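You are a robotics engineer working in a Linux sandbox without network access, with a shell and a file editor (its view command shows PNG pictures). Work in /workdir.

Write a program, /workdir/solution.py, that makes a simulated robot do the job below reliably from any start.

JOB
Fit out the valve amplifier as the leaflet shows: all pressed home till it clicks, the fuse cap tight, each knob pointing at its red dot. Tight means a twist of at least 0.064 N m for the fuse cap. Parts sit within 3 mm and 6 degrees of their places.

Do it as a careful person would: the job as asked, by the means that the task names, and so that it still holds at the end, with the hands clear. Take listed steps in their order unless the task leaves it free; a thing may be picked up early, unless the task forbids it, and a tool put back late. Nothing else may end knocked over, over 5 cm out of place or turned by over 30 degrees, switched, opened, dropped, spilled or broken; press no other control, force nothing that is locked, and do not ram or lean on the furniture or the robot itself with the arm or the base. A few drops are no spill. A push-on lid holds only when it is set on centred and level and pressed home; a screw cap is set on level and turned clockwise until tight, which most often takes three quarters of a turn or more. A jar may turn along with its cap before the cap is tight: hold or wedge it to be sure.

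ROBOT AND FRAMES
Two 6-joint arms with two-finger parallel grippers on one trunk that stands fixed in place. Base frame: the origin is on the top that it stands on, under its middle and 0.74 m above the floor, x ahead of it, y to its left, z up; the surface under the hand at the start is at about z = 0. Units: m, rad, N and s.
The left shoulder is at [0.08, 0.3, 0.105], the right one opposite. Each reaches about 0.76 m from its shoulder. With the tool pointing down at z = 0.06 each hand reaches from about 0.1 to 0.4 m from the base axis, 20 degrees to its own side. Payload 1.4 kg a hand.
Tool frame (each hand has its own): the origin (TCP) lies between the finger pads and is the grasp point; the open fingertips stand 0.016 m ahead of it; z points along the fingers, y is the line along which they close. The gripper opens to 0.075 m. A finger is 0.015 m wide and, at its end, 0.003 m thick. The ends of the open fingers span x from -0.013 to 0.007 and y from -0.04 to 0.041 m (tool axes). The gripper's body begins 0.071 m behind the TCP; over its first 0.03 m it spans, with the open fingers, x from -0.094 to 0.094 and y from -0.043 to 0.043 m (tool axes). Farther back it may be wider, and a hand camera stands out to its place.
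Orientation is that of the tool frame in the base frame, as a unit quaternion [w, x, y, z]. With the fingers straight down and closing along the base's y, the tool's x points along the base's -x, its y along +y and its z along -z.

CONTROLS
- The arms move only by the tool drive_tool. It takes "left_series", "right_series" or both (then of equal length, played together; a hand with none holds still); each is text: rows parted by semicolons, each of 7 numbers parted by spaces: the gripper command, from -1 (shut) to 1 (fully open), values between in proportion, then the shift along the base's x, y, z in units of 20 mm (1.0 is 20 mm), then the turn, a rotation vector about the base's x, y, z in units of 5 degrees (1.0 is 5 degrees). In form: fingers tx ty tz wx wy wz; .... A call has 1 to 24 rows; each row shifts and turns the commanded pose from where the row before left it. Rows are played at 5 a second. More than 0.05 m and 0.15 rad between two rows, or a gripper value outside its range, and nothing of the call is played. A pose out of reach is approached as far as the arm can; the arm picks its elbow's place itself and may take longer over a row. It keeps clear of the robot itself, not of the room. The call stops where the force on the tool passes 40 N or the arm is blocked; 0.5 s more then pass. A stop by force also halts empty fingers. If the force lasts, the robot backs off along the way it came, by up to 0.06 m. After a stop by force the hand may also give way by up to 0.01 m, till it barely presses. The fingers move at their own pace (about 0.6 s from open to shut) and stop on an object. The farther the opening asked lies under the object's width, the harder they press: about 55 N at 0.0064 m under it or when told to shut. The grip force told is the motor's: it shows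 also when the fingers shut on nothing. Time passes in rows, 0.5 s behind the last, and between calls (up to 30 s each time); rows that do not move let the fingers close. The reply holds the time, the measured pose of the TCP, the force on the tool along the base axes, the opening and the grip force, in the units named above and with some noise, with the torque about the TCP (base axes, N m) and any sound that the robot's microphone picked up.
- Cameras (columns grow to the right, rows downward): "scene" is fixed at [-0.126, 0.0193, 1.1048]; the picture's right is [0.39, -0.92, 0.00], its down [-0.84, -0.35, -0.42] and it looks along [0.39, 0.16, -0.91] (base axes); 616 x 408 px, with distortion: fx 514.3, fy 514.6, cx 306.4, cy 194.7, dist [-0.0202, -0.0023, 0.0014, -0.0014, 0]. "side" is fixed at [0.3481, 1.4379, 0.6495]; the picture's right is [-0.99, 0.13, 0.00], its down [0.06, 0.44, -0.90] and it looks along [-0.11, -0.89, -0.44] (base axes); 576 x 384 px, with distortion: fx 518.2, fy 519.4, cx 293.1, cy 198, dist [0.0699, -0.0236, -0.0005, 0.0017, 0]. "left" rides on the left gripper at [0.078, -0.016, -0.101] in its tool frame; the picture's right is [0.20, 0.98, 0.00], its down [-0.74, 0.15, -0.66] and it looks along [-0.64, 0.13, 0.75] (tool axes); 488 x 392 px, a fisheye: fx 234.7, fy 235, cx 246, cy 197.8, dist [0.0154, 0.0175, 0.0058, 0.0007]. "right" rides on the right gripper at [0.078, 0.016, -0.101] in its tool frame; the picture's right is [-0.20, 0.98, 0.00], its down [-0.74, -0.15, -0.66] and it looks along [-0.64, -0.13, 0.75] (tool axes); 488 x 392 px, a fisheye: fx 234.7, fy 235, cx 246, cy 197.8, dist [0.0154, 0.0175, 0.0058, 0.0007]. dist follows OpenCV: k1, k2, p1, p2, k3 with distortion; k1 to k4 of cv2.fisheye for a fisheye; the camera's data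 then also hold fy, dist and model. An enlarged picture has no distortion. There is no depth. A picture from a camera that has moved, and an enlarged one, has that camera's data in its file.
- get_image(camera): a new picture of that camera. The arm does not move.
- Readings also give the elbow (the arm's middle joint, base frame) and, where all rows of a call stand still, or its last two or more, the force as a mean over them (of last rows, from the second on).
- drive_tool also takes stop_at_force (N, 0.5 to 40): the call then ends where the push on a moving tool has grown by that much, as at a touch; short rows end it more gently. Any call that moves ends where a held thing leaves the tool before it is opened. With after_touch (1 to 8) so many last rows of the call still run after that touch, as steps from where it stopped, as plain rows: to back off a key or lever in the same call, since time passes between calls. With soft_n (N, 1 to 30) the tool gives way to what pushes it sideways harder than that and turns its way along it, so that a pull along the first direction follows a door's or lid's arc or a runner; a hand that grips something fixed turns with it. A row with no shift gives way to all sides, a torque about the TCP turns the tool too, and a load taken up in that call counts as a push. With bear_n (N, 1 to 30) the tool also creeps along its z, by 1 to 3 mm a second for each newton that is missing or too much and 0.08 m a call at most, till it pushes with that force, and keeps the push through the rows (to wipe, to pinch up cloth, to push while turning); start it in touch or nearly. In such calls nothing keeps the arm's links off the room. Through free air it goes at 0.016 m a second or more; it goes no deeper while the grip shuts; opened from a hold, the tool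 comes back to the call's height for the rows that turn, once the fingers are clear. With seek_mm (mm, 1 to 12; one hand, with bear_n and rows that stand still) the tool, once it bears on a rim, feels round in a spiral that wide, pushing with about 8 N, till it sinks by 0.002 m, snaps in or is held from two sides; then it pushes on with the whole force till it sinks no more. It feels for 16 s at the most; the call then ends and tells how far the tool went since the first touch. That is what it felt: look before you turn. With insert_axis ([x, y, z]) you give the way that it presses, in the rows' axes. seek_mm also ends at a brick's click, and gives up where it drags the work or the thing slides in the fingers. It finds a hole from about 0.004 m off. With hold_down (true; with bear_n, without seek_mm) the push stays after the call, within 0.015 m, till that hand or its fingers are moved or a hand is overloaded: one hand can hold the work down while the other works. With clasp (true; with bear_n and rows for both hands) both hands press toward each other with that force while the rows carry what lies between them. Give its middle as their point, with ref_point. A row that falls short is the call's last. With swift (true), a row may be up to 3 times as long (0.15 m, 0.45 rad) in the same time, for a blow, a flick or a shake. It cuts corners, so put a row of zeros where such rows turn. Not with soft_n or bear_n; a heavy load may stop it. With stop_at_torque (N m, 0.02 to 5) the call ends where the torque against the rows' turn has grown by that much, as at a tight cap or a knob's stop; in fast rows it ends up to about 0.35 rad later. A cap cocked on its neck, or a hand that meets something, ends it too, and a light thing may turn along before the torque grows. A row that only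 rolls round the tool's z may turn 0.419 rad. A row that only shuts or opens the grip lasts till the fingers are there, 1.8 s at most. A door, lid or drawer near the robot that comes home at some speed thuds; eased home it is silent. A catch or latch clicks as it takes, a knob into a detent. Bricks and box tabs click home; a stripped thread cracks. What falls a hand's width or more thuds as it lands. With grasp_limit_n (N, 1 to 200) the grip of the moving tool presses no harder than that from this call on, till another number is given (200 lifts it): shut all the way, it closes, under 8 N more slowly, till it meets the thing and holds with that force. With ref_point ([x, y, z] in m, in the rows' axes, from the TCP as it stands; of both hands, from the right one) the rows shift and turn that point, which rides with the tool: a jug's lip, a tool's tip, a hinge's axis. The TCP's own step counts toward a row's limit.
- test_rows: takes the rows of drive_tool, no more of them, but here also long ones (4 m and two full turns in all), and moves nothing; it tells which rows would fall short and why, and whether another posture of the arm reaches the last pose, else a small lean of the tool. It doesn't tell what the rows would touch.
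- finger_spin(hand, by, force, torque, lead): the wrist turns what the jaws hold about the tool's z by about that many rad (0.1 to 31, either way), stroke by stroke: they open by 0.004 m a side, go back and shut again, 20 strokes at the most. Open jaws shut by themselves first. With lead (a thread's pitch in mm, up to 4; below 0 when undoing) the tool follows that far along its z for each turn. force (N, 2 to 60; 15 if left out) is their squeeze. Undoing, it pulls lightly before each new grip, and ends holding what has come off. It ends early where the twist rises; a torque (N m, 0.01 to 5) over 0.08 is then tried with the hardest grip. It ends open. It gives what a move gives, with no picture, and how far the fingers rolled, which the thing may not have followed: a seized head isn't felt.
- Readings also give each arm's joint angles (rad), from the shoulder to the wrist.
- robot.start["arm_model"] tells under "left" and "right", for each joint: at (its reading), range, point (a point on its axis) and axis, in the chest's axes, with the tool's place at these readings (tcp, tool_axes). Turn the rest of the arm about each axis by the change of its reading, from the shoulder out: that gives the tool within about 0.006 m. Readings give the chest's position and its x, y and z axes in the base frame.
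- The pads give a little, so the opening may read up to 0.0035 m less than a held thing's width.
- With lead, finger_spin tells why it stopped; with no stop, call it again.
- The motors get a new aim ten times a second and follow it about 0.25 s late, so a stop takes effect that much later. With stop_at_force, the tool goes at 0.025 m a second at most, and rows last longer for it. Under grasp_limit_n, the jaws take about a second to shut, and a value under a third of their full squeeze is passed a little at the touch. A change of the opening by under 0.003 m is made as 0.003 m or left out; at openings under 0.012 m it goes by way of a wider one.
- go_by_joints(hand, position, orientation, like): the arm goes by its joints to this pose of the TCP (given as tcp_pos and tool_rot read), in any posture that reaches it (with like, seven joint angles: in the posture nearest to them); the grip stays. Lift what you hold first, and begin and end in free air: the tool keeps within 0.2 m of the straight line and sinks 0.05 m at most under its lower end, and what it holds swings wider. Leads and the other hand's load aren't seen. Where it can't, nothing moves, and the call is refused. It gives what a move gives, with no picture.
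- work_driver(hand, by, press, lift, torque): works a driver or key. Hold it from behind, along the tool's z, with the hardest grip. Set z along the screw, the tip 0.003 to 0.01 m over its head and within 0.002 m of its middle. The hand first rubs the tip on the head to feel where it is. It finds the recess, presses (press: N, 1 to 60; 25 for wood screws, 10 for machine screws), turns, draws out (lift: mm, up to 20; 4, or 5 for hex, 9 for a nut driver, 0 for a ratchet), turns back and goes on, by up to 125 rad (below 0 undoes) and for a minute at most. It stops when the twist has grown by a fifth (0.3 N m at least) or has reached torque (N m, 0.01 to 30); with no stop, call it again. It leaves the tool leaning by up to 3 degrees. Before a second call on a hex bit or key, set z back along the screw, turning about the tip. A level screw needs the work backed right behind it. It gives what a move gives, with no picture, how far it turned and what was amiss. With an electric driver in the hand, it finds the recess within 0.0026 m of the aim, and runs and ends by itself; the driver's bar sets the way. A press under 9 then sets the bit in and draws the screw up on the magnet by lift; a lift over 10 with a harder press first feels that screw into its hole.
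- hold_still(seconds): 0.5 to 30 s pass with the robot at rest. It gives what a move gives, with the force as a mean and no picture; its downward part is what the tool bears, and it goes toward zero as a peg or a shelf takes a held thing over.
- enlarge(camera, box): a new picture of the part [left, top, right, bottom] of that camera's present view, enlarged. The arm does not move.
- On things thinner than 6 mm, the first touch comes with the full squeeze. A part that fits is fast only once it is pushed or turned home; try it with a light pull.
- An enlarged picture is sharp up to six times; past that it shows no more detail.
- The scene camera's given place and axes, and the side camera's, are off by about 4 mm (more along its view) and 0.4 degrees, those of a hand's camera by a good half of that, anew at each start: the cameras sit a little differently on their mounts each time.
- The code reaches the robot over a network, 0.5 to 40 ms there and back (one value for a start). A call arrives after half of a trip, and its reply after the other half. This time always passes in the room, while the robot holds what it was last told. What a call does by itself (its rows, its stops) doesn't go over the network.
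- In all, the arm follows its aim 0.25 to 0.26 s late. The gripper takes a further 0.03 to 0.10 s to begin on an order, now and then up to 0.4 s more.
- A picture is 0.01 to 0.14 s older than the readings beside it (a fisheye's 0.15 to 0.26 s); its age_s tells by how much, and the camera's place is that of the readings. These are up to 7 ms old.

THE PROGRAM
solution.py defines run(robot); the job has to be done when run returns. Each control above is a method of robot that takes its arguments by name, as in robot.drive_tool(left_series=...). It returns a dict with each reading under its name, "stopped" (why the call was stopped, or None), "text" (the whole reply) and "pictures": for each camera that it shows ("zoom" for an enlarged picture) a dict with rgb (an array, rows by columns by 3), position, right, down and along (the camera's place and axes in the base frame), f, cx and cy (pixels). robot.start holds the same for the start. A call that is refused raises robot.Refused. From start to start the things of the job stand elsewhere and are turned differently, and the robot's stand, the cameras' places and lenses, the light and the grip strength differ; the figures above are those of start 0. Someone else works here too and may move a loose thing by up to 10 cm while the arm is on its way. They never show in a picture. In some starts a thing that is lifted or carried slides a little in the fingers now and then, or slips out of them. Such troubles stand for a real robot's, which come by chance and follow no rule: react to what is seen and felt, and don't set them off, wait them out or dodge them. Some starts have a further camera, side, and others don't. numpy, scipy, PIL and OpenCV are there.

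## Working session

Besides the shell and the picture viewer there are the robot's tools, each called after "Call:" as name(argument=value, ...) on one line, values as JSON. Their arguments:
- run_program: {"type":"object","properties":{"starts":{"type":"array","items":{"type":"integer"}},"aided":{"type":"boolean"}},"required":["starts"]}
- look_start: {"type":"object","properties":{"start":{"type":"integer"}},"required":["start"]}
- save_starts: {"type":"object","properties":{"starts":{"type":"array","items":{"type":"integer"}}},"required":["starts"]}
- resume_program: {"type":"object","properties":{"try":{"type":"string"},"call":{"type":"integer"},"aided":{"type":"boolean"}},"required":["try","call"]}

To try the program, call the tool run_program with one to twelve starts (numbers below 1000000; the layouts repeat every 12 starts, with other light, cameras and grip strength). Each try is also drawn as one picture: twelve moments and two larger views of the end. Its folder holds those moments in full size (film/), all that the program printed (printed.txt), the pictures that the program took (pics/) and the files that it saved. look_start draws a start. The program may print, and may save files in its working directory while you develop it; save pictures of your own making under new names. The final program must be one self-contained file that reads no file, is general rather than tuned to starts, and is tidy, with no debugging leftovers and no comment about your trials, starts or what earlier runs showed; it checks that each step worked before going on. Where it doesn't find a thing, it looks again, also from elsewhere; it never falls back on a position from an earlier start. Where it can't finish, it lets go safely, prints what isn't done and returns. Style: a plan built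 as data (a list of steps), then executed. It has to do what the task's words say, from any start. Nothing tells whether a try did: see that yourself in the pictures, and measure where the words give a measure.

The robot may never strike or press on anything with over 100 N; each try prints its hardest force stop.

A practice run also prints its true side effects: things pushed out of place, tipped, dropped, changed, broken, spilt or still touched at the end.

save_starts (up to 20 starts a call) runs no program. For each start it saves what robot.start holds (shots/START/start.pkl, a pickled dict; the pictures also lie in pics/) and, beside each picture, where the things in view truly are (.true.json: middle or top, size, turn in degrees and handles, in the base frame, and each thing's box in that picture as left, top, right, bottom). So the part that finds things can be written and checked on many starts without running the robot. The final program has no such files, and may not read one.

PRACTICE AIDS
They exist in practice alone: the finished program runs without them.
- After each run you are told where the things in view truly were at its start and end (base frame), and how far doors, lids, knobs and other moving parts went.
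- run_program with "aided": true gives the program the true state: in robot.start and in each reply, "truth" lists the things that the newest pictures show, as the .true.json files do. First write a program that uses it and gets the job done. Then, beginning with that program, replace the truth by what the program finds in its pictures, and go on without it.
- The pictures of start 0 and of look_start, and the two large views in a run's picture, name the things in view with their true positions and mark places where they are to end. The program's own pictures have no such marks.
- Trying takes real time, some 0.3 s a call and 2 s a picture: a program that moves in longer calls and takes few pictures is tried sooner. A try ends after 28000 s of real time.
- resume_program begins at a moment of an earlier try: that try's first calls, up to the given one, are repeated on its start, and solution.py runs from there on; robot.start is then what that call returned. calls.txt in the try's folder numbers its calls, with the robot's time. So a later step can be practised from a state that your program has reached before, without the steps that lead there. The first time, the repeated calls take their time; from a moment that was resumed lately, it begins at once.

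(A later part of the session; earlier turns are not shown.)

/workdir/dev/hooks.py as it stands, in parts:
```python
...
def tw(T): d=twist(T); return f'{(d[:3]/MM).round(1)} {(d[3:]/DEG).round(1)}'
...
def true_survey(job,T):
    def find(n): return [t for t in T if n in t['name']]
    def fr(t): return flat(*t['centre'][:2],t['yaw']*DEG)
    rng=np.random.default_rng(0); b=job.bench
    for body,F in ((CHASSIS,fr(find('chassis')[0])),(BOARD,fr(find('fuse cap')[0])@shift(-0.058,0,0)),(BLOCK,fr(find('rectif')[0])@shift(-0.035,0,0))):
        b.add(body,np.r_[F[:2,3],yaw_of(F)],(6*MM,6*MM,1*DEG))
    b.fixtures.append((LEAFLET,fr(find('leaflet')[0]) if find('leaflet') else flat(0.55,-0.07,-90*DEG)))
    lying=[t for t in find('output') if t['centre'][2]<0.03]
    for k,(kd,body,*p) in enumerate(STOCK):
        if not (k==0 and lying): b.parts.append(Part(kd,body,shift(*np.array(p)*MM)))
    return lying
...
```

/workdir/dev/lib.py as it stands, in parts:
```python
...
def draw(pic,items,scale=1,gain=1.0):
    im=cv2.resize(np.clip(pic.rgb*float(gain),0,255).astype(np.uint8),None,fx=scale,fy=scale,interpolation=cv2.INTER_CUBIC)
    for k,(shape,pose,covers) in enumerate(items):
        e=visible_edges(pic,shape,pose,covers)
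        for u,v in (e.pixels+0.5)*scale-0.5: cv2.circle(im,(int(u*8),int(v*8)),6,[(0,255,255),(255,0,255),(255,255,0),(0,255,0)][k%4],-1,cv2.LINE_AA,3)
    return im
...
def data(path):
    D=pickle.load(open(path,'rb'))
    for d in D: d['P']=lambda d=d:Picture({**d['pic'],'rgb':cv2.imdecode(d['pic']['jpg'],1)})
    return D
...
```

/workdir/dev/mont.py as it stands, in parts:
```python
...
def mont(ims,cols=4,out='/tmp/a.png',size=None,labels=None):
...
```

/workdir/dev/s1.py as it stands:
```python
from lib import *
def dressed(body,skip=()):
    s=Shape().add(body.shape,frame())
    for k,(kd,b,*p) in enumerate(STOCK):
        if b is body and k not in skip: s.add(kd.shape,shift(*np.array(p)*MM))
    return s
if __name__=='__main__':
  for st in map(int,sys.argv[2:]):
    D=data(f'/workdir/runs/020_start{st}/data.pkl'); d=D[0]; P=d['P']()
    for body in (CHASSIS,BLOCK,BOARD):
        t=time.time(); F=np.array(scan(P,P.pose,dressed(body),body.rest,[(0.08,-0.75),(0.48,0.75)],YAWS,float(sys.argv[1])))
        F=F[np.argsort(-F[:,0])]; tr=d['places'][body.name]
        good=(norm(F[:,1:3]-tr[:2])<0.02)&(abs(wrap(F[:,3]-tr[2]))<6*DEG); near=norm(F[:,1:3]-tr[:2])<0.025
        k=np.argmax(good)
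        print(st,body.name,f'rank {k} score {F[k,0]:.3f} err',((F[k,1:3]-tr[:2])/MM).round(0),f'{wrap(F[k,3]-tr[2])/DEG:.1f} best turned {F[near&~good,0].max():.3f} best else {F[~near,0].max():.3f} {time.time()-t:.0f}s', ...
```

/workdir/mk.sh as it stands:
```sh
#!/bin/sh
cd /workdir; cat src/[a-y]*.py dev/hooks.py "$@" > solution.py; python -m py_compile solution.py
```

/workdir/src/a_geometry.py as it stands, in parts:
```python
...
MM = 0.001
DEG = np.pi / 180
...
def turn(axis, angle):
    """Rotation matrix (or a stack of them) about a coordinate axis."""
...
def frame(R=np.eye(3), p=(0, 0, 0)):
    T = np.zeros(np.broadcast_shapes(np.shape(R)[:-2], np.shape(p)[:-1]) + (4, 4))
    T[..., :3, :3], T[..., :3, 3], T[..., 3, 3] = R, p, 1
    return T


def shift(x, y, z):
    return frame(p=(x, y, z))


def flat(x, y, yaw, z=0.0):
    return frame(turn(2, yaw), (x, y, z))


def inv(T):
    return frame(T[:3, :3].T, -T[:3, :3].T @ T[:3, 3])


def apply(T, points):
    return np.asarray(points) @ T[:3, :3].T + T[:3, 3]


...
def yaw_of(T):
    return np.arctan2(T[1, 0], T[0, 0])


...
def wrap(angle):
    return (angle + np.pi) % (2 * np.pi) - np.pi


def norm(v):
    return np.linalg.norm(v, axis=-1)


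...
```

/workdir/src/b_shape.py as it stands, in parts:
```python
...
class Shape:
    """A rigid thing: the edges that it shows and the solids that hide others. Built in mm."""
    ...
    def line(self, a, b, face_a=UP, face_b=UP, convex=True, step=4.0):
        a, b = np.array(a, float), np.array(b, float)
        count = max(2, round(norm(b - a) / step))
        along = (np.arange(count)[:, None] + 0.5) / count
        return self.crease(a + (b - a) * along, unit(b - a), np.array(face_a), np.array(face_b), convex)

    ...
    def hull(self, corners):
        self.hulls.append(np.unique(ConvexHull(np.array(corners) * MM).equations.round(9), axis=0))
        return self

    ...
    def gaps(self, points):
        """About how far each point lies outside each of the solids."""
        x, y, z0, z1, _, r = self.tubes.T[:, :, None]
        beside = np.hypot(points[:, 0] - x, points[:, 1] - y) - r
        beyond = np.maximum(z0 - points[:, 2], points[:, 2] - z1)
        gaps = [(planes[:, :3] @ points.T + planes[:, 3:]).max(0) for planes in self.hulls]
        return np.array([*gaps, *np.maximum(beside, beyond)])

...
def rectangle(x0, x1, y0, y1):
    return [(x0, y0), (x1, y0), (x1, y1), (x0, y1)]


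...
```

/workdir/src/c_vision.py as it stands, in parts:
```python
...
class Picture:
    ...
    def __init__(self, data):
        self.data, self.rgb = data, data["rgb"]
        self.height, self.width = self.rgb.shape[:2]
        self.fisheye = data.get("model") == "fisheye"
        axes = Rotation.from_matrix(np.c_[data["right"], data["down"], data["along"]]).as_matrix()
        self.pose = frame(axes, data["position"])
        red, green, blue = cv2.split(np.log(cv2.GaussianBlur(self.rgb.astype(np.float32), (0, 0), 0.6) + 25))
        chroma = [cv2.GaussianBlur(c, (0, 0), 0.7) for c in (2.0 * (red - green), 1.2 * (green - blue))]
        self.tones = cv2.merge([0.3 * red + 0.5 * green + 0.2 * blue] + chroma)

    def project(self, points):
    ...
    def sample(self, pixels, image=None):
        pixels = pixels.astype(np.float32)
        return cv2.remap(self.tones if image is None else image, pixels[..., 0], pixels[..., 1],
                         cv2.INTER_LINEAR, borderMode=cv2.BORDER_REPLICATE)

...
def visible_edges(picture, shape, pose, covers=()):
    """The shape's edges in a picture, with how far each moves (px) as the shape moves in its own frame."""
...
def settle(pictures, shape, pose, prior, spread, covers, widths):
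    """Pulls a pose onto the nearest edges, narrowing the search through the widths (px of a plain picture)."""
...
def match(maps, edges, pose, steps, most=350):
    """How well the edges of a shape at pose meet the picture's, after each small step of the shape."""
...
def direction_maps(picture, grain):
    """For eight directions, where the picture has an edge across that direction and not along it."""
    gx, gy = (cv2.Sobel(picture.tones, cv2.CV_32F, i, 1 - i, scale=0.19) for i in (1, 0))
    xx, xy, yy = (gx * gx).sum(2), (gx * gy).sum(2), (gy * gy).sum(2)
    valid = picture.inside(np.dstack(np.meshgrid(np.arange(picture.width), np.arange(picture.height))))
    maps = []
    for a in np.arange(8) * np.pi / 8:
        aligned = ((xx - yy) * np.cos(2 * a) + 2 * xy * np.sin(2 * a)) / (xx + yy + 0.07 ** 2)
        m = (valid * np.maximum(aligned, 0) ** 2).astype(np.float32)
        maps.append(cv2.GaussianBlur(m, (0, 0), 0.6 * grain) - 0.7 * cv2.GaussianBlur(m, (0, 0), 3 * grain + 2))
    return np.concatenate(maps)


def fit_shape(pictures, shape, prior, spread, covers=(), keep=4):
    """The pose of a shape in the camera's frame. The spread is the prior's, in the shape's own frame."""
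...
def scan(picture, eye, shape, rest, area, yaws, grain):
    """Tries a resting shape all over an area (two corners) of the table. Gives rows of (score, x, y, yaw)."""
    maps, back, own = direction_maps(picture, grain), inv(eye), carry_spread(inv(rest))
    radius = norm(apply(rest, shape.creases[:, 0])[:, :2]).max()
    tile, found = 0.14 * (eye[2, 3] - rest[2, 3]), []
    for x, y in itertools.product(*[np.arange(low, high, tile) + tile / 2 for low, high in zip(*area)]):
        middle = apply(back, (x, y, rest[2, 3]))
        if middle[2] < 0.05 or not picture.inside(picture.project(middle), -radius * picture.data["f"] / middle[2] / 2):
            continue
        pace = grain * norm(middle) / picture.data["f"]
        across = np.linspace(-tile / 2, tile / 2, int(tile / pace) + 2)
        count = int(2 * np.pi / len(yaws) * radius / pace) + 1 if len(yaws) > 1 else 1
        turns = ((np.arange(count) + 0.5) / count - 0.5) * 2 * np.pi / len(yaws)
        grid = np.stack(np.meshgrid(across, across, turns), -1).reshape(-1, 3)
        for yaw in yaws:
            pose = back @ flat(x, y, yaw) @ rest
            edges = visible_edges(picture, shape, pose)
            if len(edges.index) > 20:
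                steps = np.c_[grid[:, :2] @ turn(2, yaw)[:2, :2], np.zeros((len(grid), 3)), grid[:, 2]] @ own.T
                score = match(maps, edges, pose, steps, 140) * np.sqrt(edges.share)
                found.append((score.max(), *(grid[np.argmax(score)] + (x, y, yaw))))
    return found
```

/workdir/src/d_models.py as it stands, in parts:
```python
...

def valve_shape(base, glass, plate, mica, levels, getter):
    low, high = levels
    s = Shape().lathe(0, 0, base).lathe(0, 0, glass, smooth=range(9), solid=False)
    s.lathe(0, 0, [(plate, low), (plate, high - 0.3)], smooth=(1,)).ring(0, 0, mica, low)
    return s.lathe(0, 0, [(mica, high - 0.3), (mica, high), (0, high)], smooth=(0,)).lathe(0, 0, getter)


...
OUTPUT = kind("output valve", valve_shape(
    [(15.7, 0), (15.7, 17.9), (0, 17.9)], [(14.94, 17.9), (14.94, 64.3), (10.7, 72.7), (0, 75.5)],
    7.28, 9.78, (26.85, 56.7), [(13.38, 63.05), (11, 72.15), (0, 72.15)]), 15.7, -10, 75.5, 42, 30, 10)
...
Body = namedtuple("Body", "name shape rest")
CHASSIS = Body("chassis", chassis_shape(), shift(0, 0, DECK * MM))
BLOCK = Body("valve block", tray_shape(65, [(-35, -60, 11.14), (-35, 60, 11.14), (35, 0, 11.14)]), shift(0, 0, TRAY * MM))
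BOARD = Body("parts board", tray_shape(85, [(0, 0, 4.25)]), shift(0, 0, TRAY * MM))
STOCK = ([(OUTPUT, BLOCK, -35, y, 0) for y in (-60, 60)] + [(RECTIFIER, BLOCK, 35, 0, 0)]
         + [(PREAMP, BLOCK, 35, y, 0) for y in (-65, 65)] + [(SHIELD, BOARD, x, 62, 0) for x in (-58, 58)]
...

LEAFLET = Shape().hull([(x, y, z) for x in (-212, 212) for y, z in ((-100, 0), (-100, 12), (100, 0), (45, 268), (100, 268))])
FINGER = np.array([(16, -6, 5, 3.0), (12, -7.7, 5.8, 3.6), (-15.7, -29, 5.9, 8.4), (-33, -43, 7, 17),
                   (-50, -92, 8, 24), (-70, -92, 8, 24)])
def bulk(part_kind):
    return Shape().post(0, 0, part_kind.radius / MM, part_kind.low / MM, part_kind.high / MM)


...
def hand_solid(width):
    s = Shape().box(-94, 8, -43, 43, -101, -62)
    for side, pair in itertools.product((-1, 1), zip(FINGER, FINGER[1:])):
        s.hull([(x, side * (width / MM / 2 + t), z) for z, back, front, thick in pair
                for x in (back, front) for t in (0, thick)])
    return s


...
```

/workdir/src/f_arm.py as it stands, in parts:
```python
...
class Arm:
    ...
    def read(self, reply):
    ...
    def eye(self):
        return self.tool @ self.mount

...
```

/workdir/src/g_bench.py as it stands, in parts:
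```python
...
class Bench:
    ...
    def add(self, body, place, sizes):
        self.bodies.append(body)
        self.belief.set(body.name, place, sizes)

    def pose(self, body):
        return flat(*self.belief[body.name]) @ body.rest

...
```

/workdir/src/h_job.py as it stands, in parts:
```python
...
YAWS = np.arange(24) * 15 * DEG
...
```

View /tmp/a.png

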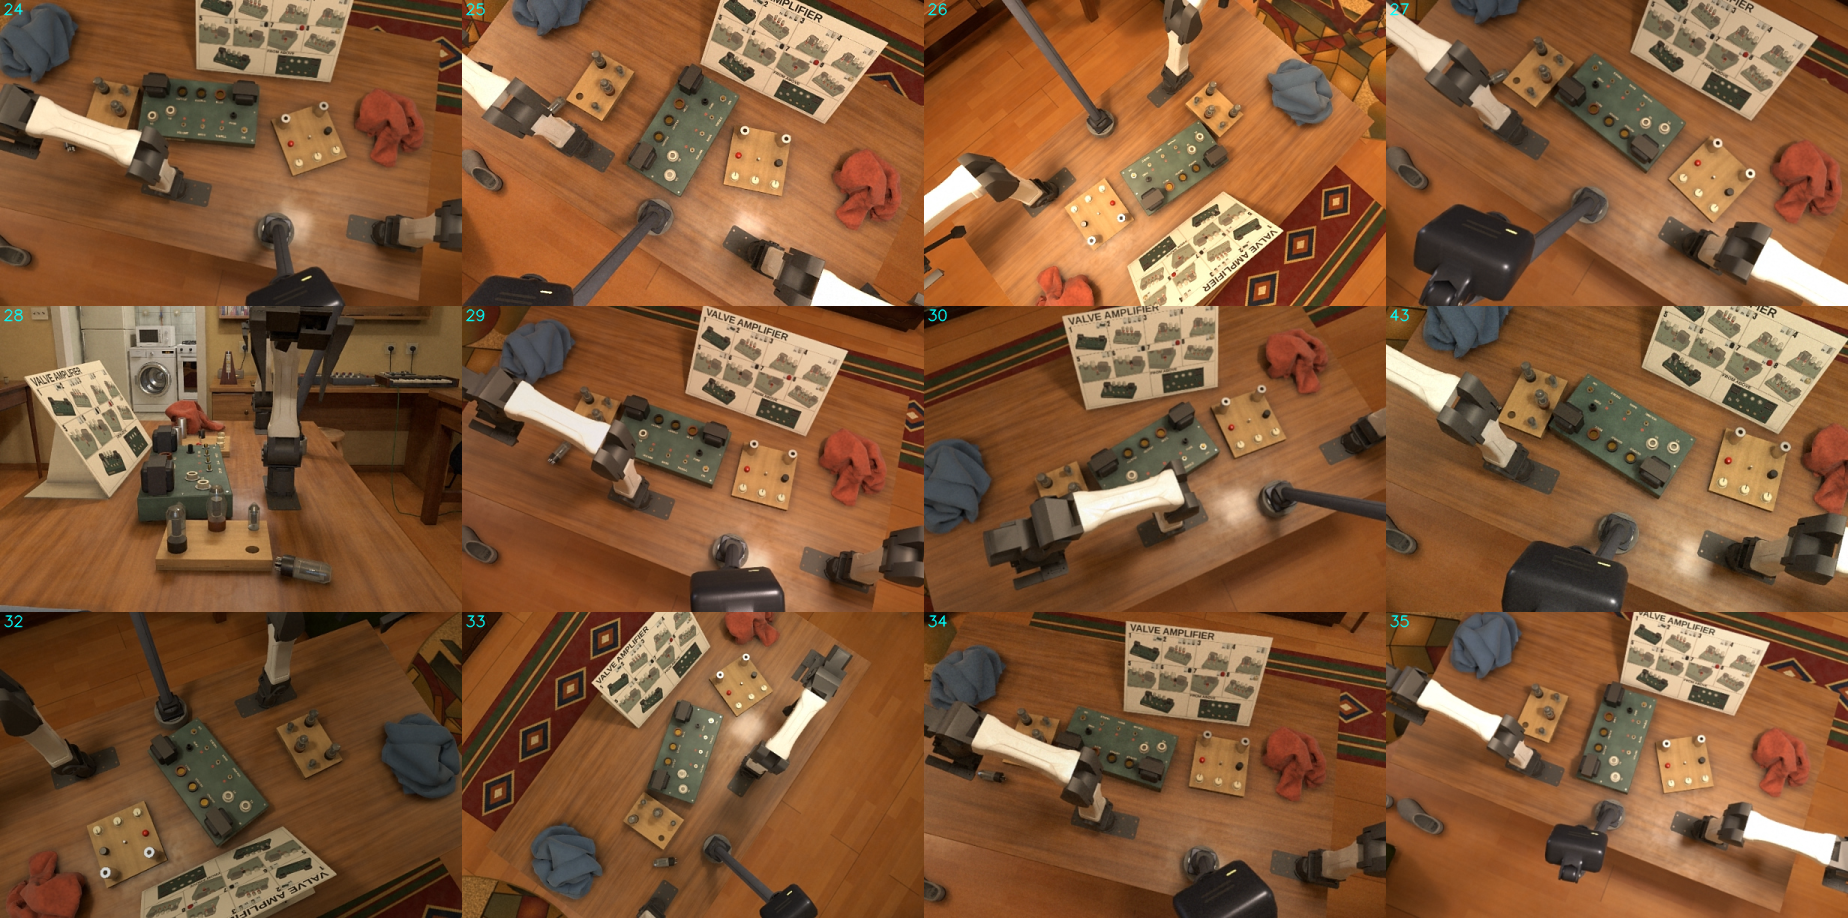

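```bash
cd /workdir && python - <<'E'
p='src/d_models.py'; s=open(p).read()
a=s.index('LEAFLET = '); b=s.index('FINGER = ')
s=s[:a]+s[b:]
s=s.replace('''def valve_shape(''','''def easel_shape():
    sheet, face = [(-210, -96, 2), (210, -96, 2), (210, 38, 265), (-210, 38, 265)], (0, -0.89, 0.45)
    s = Shape().hull(sheet + [(x, 97, z) for x in (-210, 210) for z in (0, 265)])
    for a, b in zip(sheet, np.roll(sheet, 1, 0)):
        s.line(a, b, face, face, step=6)
    return s


def valve_shape(''')
s=s.replace('''STOCK = (''','''LEAFLET = Body("leaflet", easel_shape(), frame())
STOCK = (''')
open(p,'w').write(s)
p='src/c_vision.py'; s=open(p).read()
s+='''
def likeness(picture, shape, pose, covers=()):
    """How clearly a picture shows the shape at this pose: near 0 for bare or cluttered ground."""
    edges = visible_edges(picture, shape, pose, covers)
    if len(edges.index) < 12:
        return 0.0
    grain = 1.0 if "dist" in picture.data else np.sqrt(max(picture.data["f"] / 235, 1))
    return match(direction_maps(picture, grain), edges, pose, np.zeros((1, 6)), 600)[0] * np.sqrt(edges.share)

'''
s=s.replace('''    gx, gy = (cv2.Sobel''','''    if grain in picture.maps:
        return picture.maps[grain]
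    gx, gy = (cv2.Sobel''').replace("    return np.concatenate(maps)\n","    return picture.maps.setdefault(grain, np.concatenate(maps))\n")
s=s.replace('self.data, self.rgb = data, data["rgb"]','self.data, self.rgb, self.maps = data, data["rgb"], {}')
open(p,'w').write(s)
p='dev/hooks.py'; s=open(p).read()
s=s.replace("b.fixtures.append((LEAFLET,","b.fixtures.append((LEAFLET.shape,")
open(p,'w').write(s)
E
cd dev; cat > s2.py <<'E'
from s1 import *
LOOSE=np.diag(np.r_[4*MM,4*MM,6*MM,1.5*DEG,1.5*DEG,3*DEG]**2)
def ranked(P,eye,shape,rest,F,n=14):
    F=F[np.argsort(-F[:,0])]; out=[]; kept=[]
    for f in F:
        if all(norm(f[1:3]-g[1:3])>0.012 or abs(wrap(f[3]-g[3]))>0.2 for g in kept):
            kept.append(f); pr=inv(eye)@flat(*f[1:])@rest
            fit=settle([P],shape,pr,pr,LOOSE,(),(2.5,1.6,1.0,0.8)); out.append((likeness(P,shape,fit.pose),fit.share,*f))
            if len(kept)==n: break
    out=np.array(out); return out[np.argsort(-out[:,0])]
if __name__=='__main__':
 for st in map(int,sys.argv[1:]):
  for d in data(f'/workdir/runs/020_start{st}/data.pkl'):
    if d['tag'] not in('scene','side'): continue
    P=d['P'](); L=d['leaflet']; d['places']['leaflet']=np.r_[L[:2,3],yaw_of(L)]; line=f"{st} {d['tag']:5s} z {P.pose[2,3]:.1f}"; t=time.time()
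    for body in (CHASSIS,BLOCK,BOARD,LEAFLET):
        S=dressed(body); F=np.array(scan(P,P.pose,S,body.rest,[(0.08,-0.75),(0.48,0.75)] if body is not LEAFLET else [(0.4,-0.75),(0.7,0.75)],YAWS,2.5))
        R=ranked(P,P.pose,S,body.rest,F); tr=d['places'][body.name]
        good=(norm(R[:,3:5]-tr[:2])<0.04)&(abs(wrap(R[:,5]-tr[2]))<10*DEG)
        line+=f' | {body.name[-5:]} {R[good,0].max(initial=0):.2f} false {R[~good,0].max(initial=0):.2f}'
    print(line,f'{time.time()-t:.0f}s',flush=True)
E
python s2.py 24 25 26 27 28 29 > /tmp/o1 & python s2.py 30 43 32 33 34 35 > /tmp/o2; wait; cat /tmp/o1 /tmp/o2
```

```text
Traceback (most recent call last):
  File "/workdir/dev/s2.py", line 17, in <module>
    S=dressed(body); F=np.array(scan(P,P.pose,S,body.rest,[(0.08,-0.75),(0.48,0.75)] if body is not LEAFLET else [(0.4,-0.75),(0.7,0.75)],YAWS,2.5))
                                ~~~~^^^^^^^^^^^^^^^^^^^^^^^^^^^^^^^^^^^^^^^^^^^^^^^^^^^^^^^^^^^^^^^^^^^^^^^^^^^^^^^^^^^^^^^^^^^^^^^^^^^^^^^^^^^^^^^
  File "/workdir/src/c_vision.py", line 215, in scan
    edges = visible_edges(picture, shape, pose)
  File "/workdir/src/c_vision.py", line 93, in visible_edges
    return Edges(picture, index, points, pixels, normals, np.c_[slope, np.cross(points, slope)], len(index) / len(shown))
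                                                                                                 ~~~~~~~~~~~^~~~~~~~~~~~
ZeroDivisionError: division by zero
Traceback (most recent call last):
  File "/workdir/dev/s2.py", line 17, in <module>
    S=dressed(body); F=np.array(scan(P,P.pose,S,body.rest,[(0.08,-0.75),(0.48,0.75)] if body is not LEAFLET else [(0.4,-0.75),(0.7,0.75)],YAWS,2.5))
                                ~~~~^^^^^^^^^^^^^^^^^^^^^^^^^^^^^^^^^^^^^^^^^^^^^^^^^^^^^^^^^^^^^^^^^^^^^^^^^^^^^^^^^^^^^^^^^^^^^^^^^^^^^^^^^^^^^^^
  File "/workdir/src/c_vision.py", line 215, in scan
    edges = visible_edges(picture, shape, pose)
  File "/workdir/src/c_vision.py", line 93, in visible_edges
    return Edges(picture, index, points, pixels, normals, np.c_[slope, np.cross(points, slope)], len(index) / len(shown))
                                                                                                 ~~~~~~~~~~~^~~~~~~~~~~~
ZeroDivisionError: division by zero
```

```bash
cd /workdir && python - <<'E'
p='src/d_models.py'; s=open(p).read()
s=s.replace('''265)], (0, -0.89, 0.45)
    s = Shape().hull(sheet + [(x, 97, z) for x in (-210, 210) for z in (0, 265)])''','''265)], np.array([0, -0.89, 0.45])
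    s = Shape().hull(sheet + [(x, 97, 0) for x in (-210, 210)])''').replace("s.line(a, b, face, face, step=6)","s.line(a, b, face, -face, step=6)")
open(p,'w').write(s)
p='src/c_vision.py'; s=open(p).read()
s=s.replace("np.c_[slope, np.cross(points, slope)], len(index) / len(shown))","np.c_[slope, np.cross(points, slope)],\n                 len(index) / max(len(shown), 1))")
open(p,'w').write(s)
E
cd dev; python s2.py 24 25 26 27 28 29 > /tmp/o1 & python s2.py 30 43 32 33 34 35 > /tmp/o2; wait; cat /tmp/o1 /tmp/o2
```

```text
24 scene z 1.1 | assis 0.45 false 0.16 | block 0.19 false 0.18 | board 0.43 false 0.26 | aflet 0.52 false 0.28 16s
24 side  z 0.5 | assis 0.35 false 0.11 | block 0.28 false 0.15 | board 0.21 false 0.20 | aflet 0.25 false 0.39 40s
25 scene z 1.1 | assis 0.47 false 0.16 | block 0.30 false 0.20 | board 0.46 false 0.26 | aflet 0.45 false 0.45 15s
25 side  z 0.6 | assis 0.30 false 0.20 | block 0.19 false 0.18 | board 0.40 false 0.23 | aflet 0.00 false 0.48 28s
26 scene z 1.0 | assis 0.44 false 0.16 | block 0.33 false 0.17 | board 0.42 false 0.24 | aflet 0.44 false 0.48 12s
26 side  z 0.5 | assis 0.00 false 0.11 | block 0.00 false 0.08 | board 0.00 false 0.11 | aflet 0.00 false 0.39 46s
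27 scene z 1.0 | assis 0.45 false 0.16 | block 0.28 false 0.16 | board 0.47 false 0.25 | aflet 0.45 false 0.47 15s
27 side  z 0.4 | assis 0.25 false 0.13 | block 0.26 false 0.15 | board 0.22 false 0.16 | aflet 0.36 false 0.30 51s
28 scene z 0.4 | assis 0.30 false 0.18 | block 0.30 false 0.15 | board 0.00 false 0.14 | aflet 0.00 false 0.32 86s
28 side  z 0.5 | assis 0.18 false 0.10 | block 0.00 false 0.14 | board 0.30 false 0.24 | aflet 0.00 false 0.38 33s
29 scene z 1.1 | assis 0.38 false 0.15 | block 0.17 false 0.16 | board 0.46 false 0.25 | aflet 0.45 false 0.63 13s
29 side  z 0.5 | assis 0.29 false 0.18 | block 0.27 false 0.17 | board 0.22 false 0.16 | aflet 0.00 false 0.33 50s
30 scene z 1.1 | assis 0.36 false 0.15 | block 0.15 false 0.15 | board 0.42 false 0.25 | aflet 0.45 false 0.55 17s
30 side  z 0.8 | assis 0.17 false 0.11 | block 0.00 false 0.13 | board 0.30 false 0.24 | aflet 0.49 false 0.50 20s
43 scene z 1.0 | assis 0.46 false 0.17 | block 0.28 false 0.15 | board 0.45 false 0.27 | aflet 0.44 false 0.39 16s
43 side  z 0.5 | assis 0.13 false 0.10 | block 0.00 false 0.11 | board 0.00 false 0.13 | aflet 0.00 false 0.32 45s
32 scene z 1.0 | assis 0.44 false 0.17 | block 0.32 false 0.19 | board 0.45 false 0.25 | aflet 0.43 false 0.32 16s
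32 side  z 0.4 | assis 0.19 false 0.12 | block 0.31 false 0.15 | board 0.17 false 0.16 | aflet 0.00 false 0.31 59s
33 scene z 1.5 | assis 0.43 false 0.15 | block 0.39 false 0.25 | board 0.42 false 0.23 | aflet 0.39 false 0.33 8s
33 side  z 0.7 | assis 0.20 false 0.13 | block 0.19 false 0.13 | board 0.39 false 0.28 | aflet 0.40 false 0.37 25s
34 scene z 1.1 | assis 0.38 false 0.15 | block 0.17 false 0.13 | board 0.42 false 0.24 | aflet 0.44 false 0.65 13s
34 side  z 0.5 | assis 0.27 false 0.15 | block 0.28 false 0.14 | board 0.19 false 0.18 | aflet 0.00 false 0.25 52s
35 scene z 1.4 | assis 0.43 false 0.17 | block 0.27 false 0.19 | board 0.44 false 0.26 | aflet 0.45 false 0.37 11s
35 side  z 0.3 | assis 0.17 false 0.11 | block 0.24 false 0.15 | board 0.15 false 0.16 | aflet 0.00 false 0.38 74s
```

```bash
cd /workdir/dev; cat > s3.py <<'E'
from s2 import *
ims=[]
for st,tag in ((33,'scene'),(34,'scene'),(35,'scene'),(30,'side')):
    d=[d for d in data(f'/workdir/runs/020_start{st}/data.pkl') if d['tag']==tag][0]; P=d['P']()
    pr=inv(P.pose)@d['leaflet']; f=fit_shape([P],LEAFLET.shape,pr,LOOSE*2); print(tw(inv(pr)@f.pose),f.share)
    u,v=np.meshgrid(np.arange(-230,230.),np.arange(315,-20.,-1)); pts=np.dstack([u,-96+v*134/295,2+v*263/295])*MM
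    im=P.sample(P.project(apply(f.pose,pts)),P.rgb).copy()
    for k in range(0,300,50): im[315-k,:8]=(0,255,255)
    for k in range(-200,201,50): im[-8:,230+k]=(0,255,255)
    ims.append(cv2.resize(im,None,fx=1.5,fy=1.5))
mont(ims,cols=2)
E
python s3.py
```

```text
[-3.4  1.2  8. ] [-4.7  0.4  0. ] 0.913578326924234
[-11.9  -7.2   6.4] [-5.3  0.6  0.2] 0.8888976500270815
[ 4.3 -3.1  8.9] [-5.3  0.1  4.1] 0.9144210984881327
[-1.8  8.8  9.1] [-3.4  0.5  1.8] 0.7499071325601515
```

View /tmp/a.png

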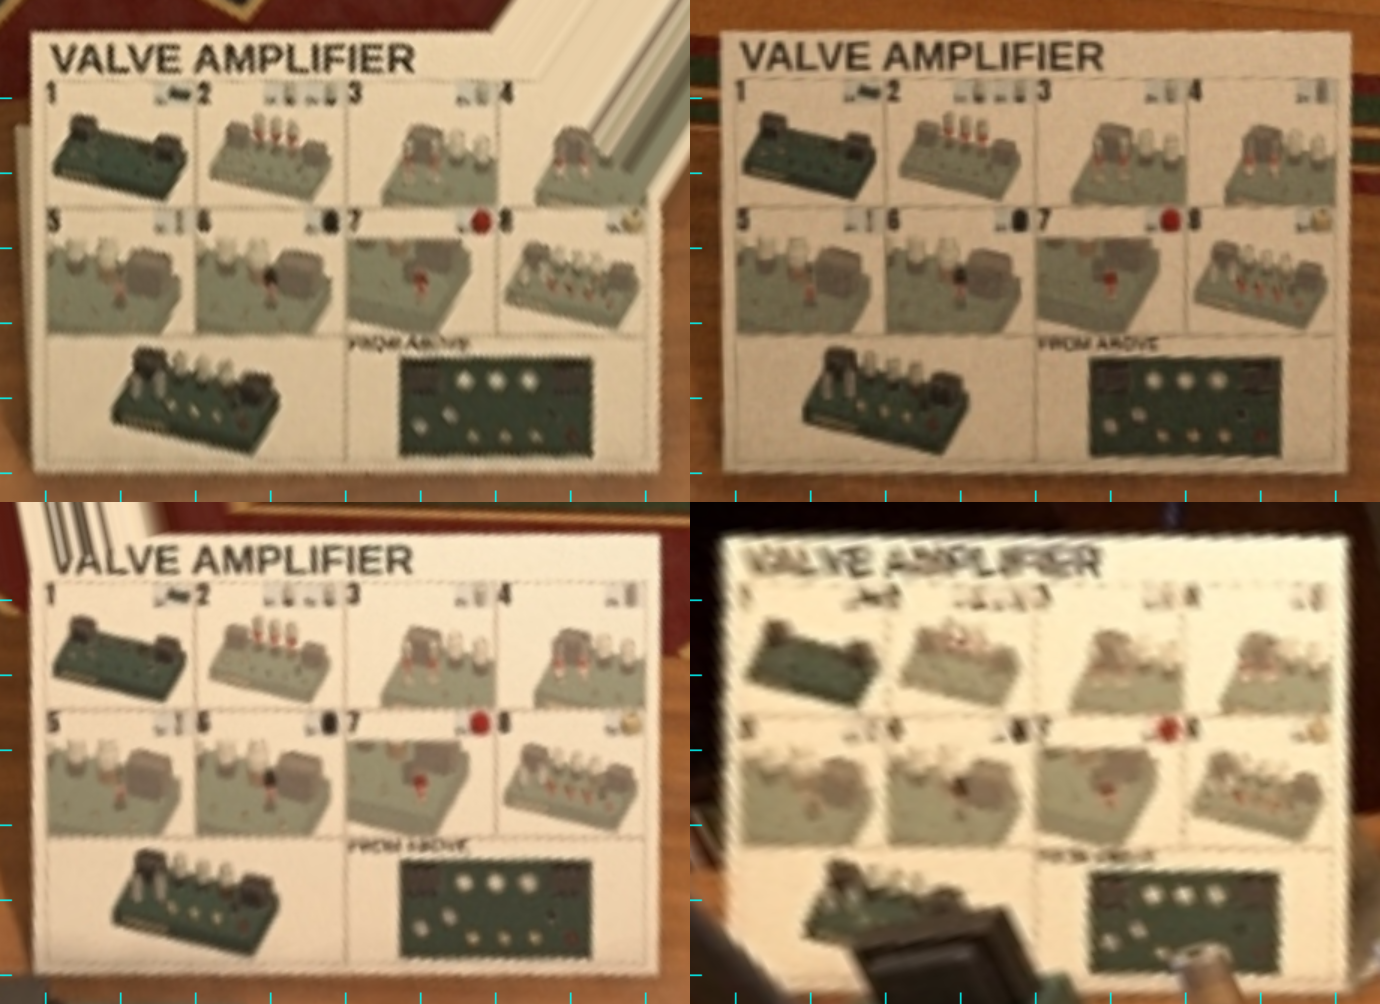

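```bash
cd /workdir && python - <<'E'
p='src/d_models.py'; s=open(p).read()
a=s.index('def easel_shape'); b=s.index('def valve_shape')
s=s[:a]+'''def easel_shape():
    """The leaflet's sheet, with its dark view from above, leaning on its stand."""
    def on_sheet(outline):
        return [(x, -96 + 0.547 * up, 14 + 0.837 * up) for x, up in outline]

    sheet, face = on_sheet(rectangle(-210, 210, 0, 297)), np.array([0, -0.837, 0.547])
    s = Shape().hull(sheet + [(x, y, 0) for x in (-210, 210) for y in (-96, 97)])
    for outline, step in ((sheet, 14), (on_sheet(rectangle(36, 164, 11, 77.5)), 4)):
        for a, b in zip(outline, np.roll(outline, 1, 0)):
            s.line(a, b, face, face, step=step)
    return s


'''+s[b:]
open(p,'w').write(s)
p='src/c_vision.py'; s=open(p).read()
s=s.replace("tile, found = 0.14 * (eye[2, 3] - rest[2, 3]), []","tile, found = 0.14 * norm(eye[:3, 3] - (*np.clip(eye[:2, 3], *area), rest[2, 3])), []")
open(p,'w').write(s)
E
cd dev; python s3.py; sed -i 's/for body in (CHASSIS,BLOCK,BOARD,LEAFLET)/for body in (LEAFLET,)/' s2.py; python s2.py 24 25 26 27 28 29 > /tmp/o1 & python s2.py 30 43 32 33 34 35 > /tmp/o2; wait; cat /tmp/o1 /tmp/o2 | paste - -
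```

```text
[-2.5  2.8  4.1] [ 1.8  0.2 -0. ] 0.9292923229736441
[-12.   -4.6   3.1] [1.6 0.6 0.2] 0.9205514714434266
[ 4.2 -1.1  5.6] [1.5 0.3 4.1] 0.9101640632946144
[ 7.7 -2.2  8.1] [4.1 1.2 0.5] 0.6956196364684437
24 scene z 1.1 | aflet 0.56 false 0.23 2s	24 side  z 0.5 | aflet 0.58 false 0.30 2s
25 scene z 1.1 | aflet 0.62 false 0.34 1s	25 side  z 0.6 | aflet 0.60 false 0.30 2s
26 scene z 1.0 | aflet 0.58 false 0.33 2s	26 side  z 0.5 | aflet 0.00 false 0.23 2s
27 scene z 1.0 | aflet 0.60 false 0.23 1s	27 side  z 0.4 | aflet 0.33 false 0.30 1s
28 scene z 0.4 | aflet 0.55 false 0.30 3s	28 side  z 0.5 | aflet 0.30 false 0.28 1s
29 scene z 1.1 | aflet 0.64 false 0.28 1s	29 side  z 0.5 | aflet 0.23 false 0.19 2s
30 scene z 1.1 | aflet 0.57 false 0.32 2s	30 side  z 0.8 | aflet 0.51 false 0.36 1s
43 scene z 1.0 | aflet 0.00 false 0.60 1s	43 side  z 0.5 | aflet 0.00 false 0.22 2s
32 scene z 1.0 | aflet 0.42 false 0.23 2s	32 side  z 0.4 | aflet 0.00 false 0.21 2s
33 scene z 1.5 | aflet 0.60 false 0.30 2s	33 side  z 0.7 | aflet 0.46 false 0.27 1s
34 scene z 1.1 | aflet 0.63 false 0.24 1s	34 side  z 0.5 | aflet 0.48 false 0.24 2s
35 scene z 1.4 | aflet 0.59 false 0.32 1s	35 side  z 0.3 | aflet 0.20 false 0.23 1s
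```

```bash
cd /workdir; sed -i 's/(x, -96 + 0.547 \* up, 14 + 0.837 \* up)/(x, -96 + 0.523 * up, 14 + 0.852 * up)/; s/np.array(\[0, -0.837, 0.547\])/np.array([0, -0.852, 0.523])/' src/d_models.py; cd dev; cat > s4.py <<'E'
from s2 import *
rest=shift(0,0,15.4*MM)@frame(turn(1,90.7*DEG))@shift(0,0,-32.75*MM); ims=[]
for st in map(int,sys.argv[2:]):
  D=data(f'/workdir/runs/020_start{st}/data.pkl')
  ly=[t for t in D[0]['all'] if t['name']=='output valve' and t['centre'][2]<0.03]
  for d in D:
    if d['tag'] not in('hand 0','hand 1','hand 2','scene','side'): continue
    P=d['P'](); eye=d['pose']; c=d['places']['valve block'][:2]; t=time.time(); S=OUTPUT.shape
    cov=[(hand_solid(d['width']),inv(d['mount']),MM)] if 'hand' in d['tag'] else []
    known=[]
    for b in (CHASSIS,BLOCK,BOARD):
        s=Shape().add(b.shape,frame())
        for k,(kd,bb,*p) in enumerate(STOCK):
            if bb is b and k: s.add(bulk(kd),shift(*np.array(p)*MM))
        known.append((s,flat(*d['places'][b.name])@b.rest))
    F=np.array(scan(P,eye,S,rest,[c-0.22,c+0.22],YAWS,1.6))
    if not len(F): continue
    F=F[np.argsort(-F[:,0])]; out=[]; kept=[]
    for f in F:
        W=flat(*f[1:])@rest; ax=apply(W,[(0,0,z) for z in (0.005,0.03,0.06)])
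        if min(s.gaps(apply(inv(p),ax)).min() for s,p in known)<0.004: continue
        if all(norm(f[1:3]-g[1:3])>0.008 or abs(wrap(f[3]-g[3]))>0.3 for g in kept):
            kept.append(f); pr=inv(eye)@W; cv=cov+[(s,inv(eye)@p,MM) for s,p in known]
            fit=settle([P],S,pr,pr,LOOSE,cv,(2.5,1.6,1.0,0.8)); out.append((likeness(P,S,fit.pose,cv),fit.share,*f,len(kept)))
            if len(kept)==40: break
    R=np.array(out); R=R[np.argsort(-R[:,0])]
    good=norm(R[:,3:5]-ly[0]['centre'][:2])<0.035 if ly else R[:,0]<0
    line=f"{st} {d['tag']} true {R[good][:2,0].round(2)} yaw {(R[good][:2,5]/DEG).round()} rank {R[good][:1,6]} false {R[~good,0].max(initial=0):.2f} {time.time()-t:.0f}s"
    z=[z for z in D if z['tag']==d['tag']+' lying']
    if z and good.any():
        Z=z[0]['P'](); line+=' zoom'
        for r in R[good][:2]:
            f=fit_shape([Z],S,inv(eye)@flat(*r[3:6])@rest,LOOSE,cov); line+=f' {likeness(Z,S,f.pose,cov):.2f}/{f.share:.2f}'
            if r[0]==R[good][0,0]: ims.append(draw(Z,[(S,f.pose,cov)]))
    print(line,flush=True)
mont(ims,cols=4,size=(400,400),out=sys.argv[1])
E
python s4.py /tmp/a.png 24 25 26 27 28 29 > /tmp/o1 & python s4.py /tmp/b.png 30 43 33 34 35 > /tmp/o2; wait; cat /tmp/o1 /tmp/o2
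```

```text
24 scene true [0.14 0.13] yaw [260. 265.] rank [29.] false 0.20 2s
24 side true [0.23 0.18] yaw [ 30. 201.] rank [1.] false 0.14 3s
24 hand 0 true [0.19 0.16] yaw [26. 26.] rank [1.] false 0.10 5s zoom 0.24/0.59 0.24/0.58
24 hand 1 true [0. 0.] yaw [189.  15.] rank [10.] false 0.10 6s zoom 0.00/0.00 0.00/0.00
24 hand 2 true [0.21 0.19] yaw [ 29. 209.] rank [2.] false 0.13 6s zoom 0.22/0.53 0.11/0.28
25 scene true [0.21 0.18] yaw [ -5. 335.] rank [1.] false 0.22 1s
25 side true [0.3  0.24] yaw [ 90. 115.] rank [1.] false 0.25 1s
25 hand 0 true [0.13 0.11] yaw [349. 166.] rank [1.] false 0.15 7s zoom 0.18/0.63 0.11/0.52
25 hand 1 true [] yaw [] rank [] false 0.15 6s
25 hand 2 true [0.17 0.16] yaw [349. 169.] rank [19.] false 0.17 7s zoom 0.24/0.57 0.14/0.36
26 scene true [] yaw [] rank [] false 0.21 1s
26 side true [] yaw [] rank [] false 0.25 1s
26 hand 0 true [-0. -0.] yaw [239.  57.] rank [34.] false 0.12 6s
26 hand 1 true [] yaw [] rank [] false 0.15 5s
26 hand 2 true [-0.] yaw [27.] rank [28.] false 0.17 7s
27 scene true [0.16 0.14] yaw [335. 165.] rank [3.] false 0.21 1s
27 side true [0.38 0.21] yaw [333. 153.] rank [1.] false 0.20 3s
27 hand 0 true [0.2  0.18] yaw [331. 154.] rank [1.] false 0.17 7s zoom 0.25/0.64 0.15/0.47
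27 hand 1 true [] yaw [] rank [] false 0.16 5s
27 hand 2 true [0.22 0.16] yaw [334. 154.] rank [3.] false 0.17 6s zoom 0.27/0.66 0.11/0.35
28 scene true [0.28 0.18] yaw [164. 346.] rank [1.] false 0.24 5s
28 side true [0.18 0.18] yaw [120. 325.] rank [9.] false 0.28 1s
28 hand 0 true [0.25 0.2 ] yaw [164. 344.] rank [1.] false 0.14 6s zoom 0.25/0.61 0.16/0.41
28 hand 1 true [0.] yaw [96.] rank [31.] false 0.14 6s zoom 0.00/0.00
28 hand 2 true [0.26 0.18] yaw [164. 164.] rank [1.] false 0.14 7s zoom 0.32/0.65 0.32/0.65
29 scene true [0.21 0.18] yaw [345. 155.] rank [1.] false 0.18 1s
29 side true [0.39 0.37] yaw [345. 345.] rank [4.] false 0.19 2s
29 hand 0 true [0.25 0.14] yaw [341. 266.] rank [1.] false 0.12 5s zoom 0.27/0.67 0.11/0.28
29 hand 1 true [0. 0.] yaw [150.  60.] rank [20.] false 0.12 6s zoom 0.00/0.00 0.00/0.00
29 hand 2 true [0.2  0.17] yaw [344. 166.] rank [1.] false 0.12 6s zoom 0.26/0.61 0.14/0.39
30 scene true [] yaw [] rank [] false 0.21 2s
30 side true [0.23 0.2 ] yaw [131.  41.] rank [10.] false 0.22 1s
30 hand 0 true [0.24 0.2 ] yaw [141. 321.] rank [1.] false 0.15 5s zoom 0.23/0.56 0.11/0.29
30 hand 1 true [ 0. -0.] yaw [ 43. 201.] rank [38.] false 0.16 6s zoom 0.00/0.00 0.00/0.03
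30 hand 2 true [0.27 0.15] yaw [139. 324.] rank [1.] false 0.13 6s zoom 0.31/0.67 0.11/0.27
43 scene true [0.08] yaw [189.] rank [37.] false 0.17 2s
43 side true [0.13] yaw [40.] rank [33.] false 0.29 1s
43 hand 0 true [0.25 0.17] yaw [154. 154.] rank [1.] false 0.13 6s zoom 0.24/0.59 0.24/0.58
43 hand 1 true [] yaw [] rank [] false 0.13 6s
43 hand 2 true [0.23 0.16] yaw [154. 154.] rank [1.] false 0.18 6s zoom 0.26/0.64 0.26/0.63
33 scene true [0.26 0.17] yaw [ 40. 225.] rank [1.] false 0.14 2s
33 side true [0.24 0.17] yaw [45. 20.] rank [3.] false 0.23 1s
33 hand 0 true [0.25 0.19] yaw [39. 36.] rank [1.] false 0.16 6s zoom 0.22/0.55 0.21/0.55
33 hand 1 true [] yaw [] rank [] false 0.15 6s
33 hand 2 true [0.23 0.19] yaw [ 42. 222.] rank [1.] false 0.17 7s zoom 0.28/0.64 0.16/0.43
34 scene true [0.22 0.18] yaw [ 90. 100.] rank [3.] false 0.21 1s
34 side true [0.21 0.15] yaw [ 93. 270.] rank [1.] false 0.13 3s
34 hand 0 true [0.28 0.19] yaw [ 94. 274.] rank [1.] false 0.18 5s zoom 0.28/0.61 0.12/0.35
34 hand 1 true [] yaw [] rank [] false 0.17 6s
34 hand 2 true [0.21 0.16] yaw [ 91. 279.] rank [1.] false 0.16 7s zoom 0.24/0.53 0.12/0.33
35 scene true [0.15 0.13] yaw [ 65. 100.] rank [4.] false 0.21 2s
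35 side true [0.27 0.17] yaw [ 36. 234.] rank [1.] false 0.21 3s
35 hand 0 true [0.16 0.13] yaw [ 34. 219.] rank [2.] false 0.16 7s zoom 0.22/0.62 0.15/0.46
35 hand 1 true [0.] yaw [168.] rank [4.] false 0.01 5s zoom 0.00/0.00
35 hand 2 true [0.2  0.16] yaw [ 36. 214.] rank [9.] false 0.19 7s zoom 0.25/0.60 0.09/0.27
```

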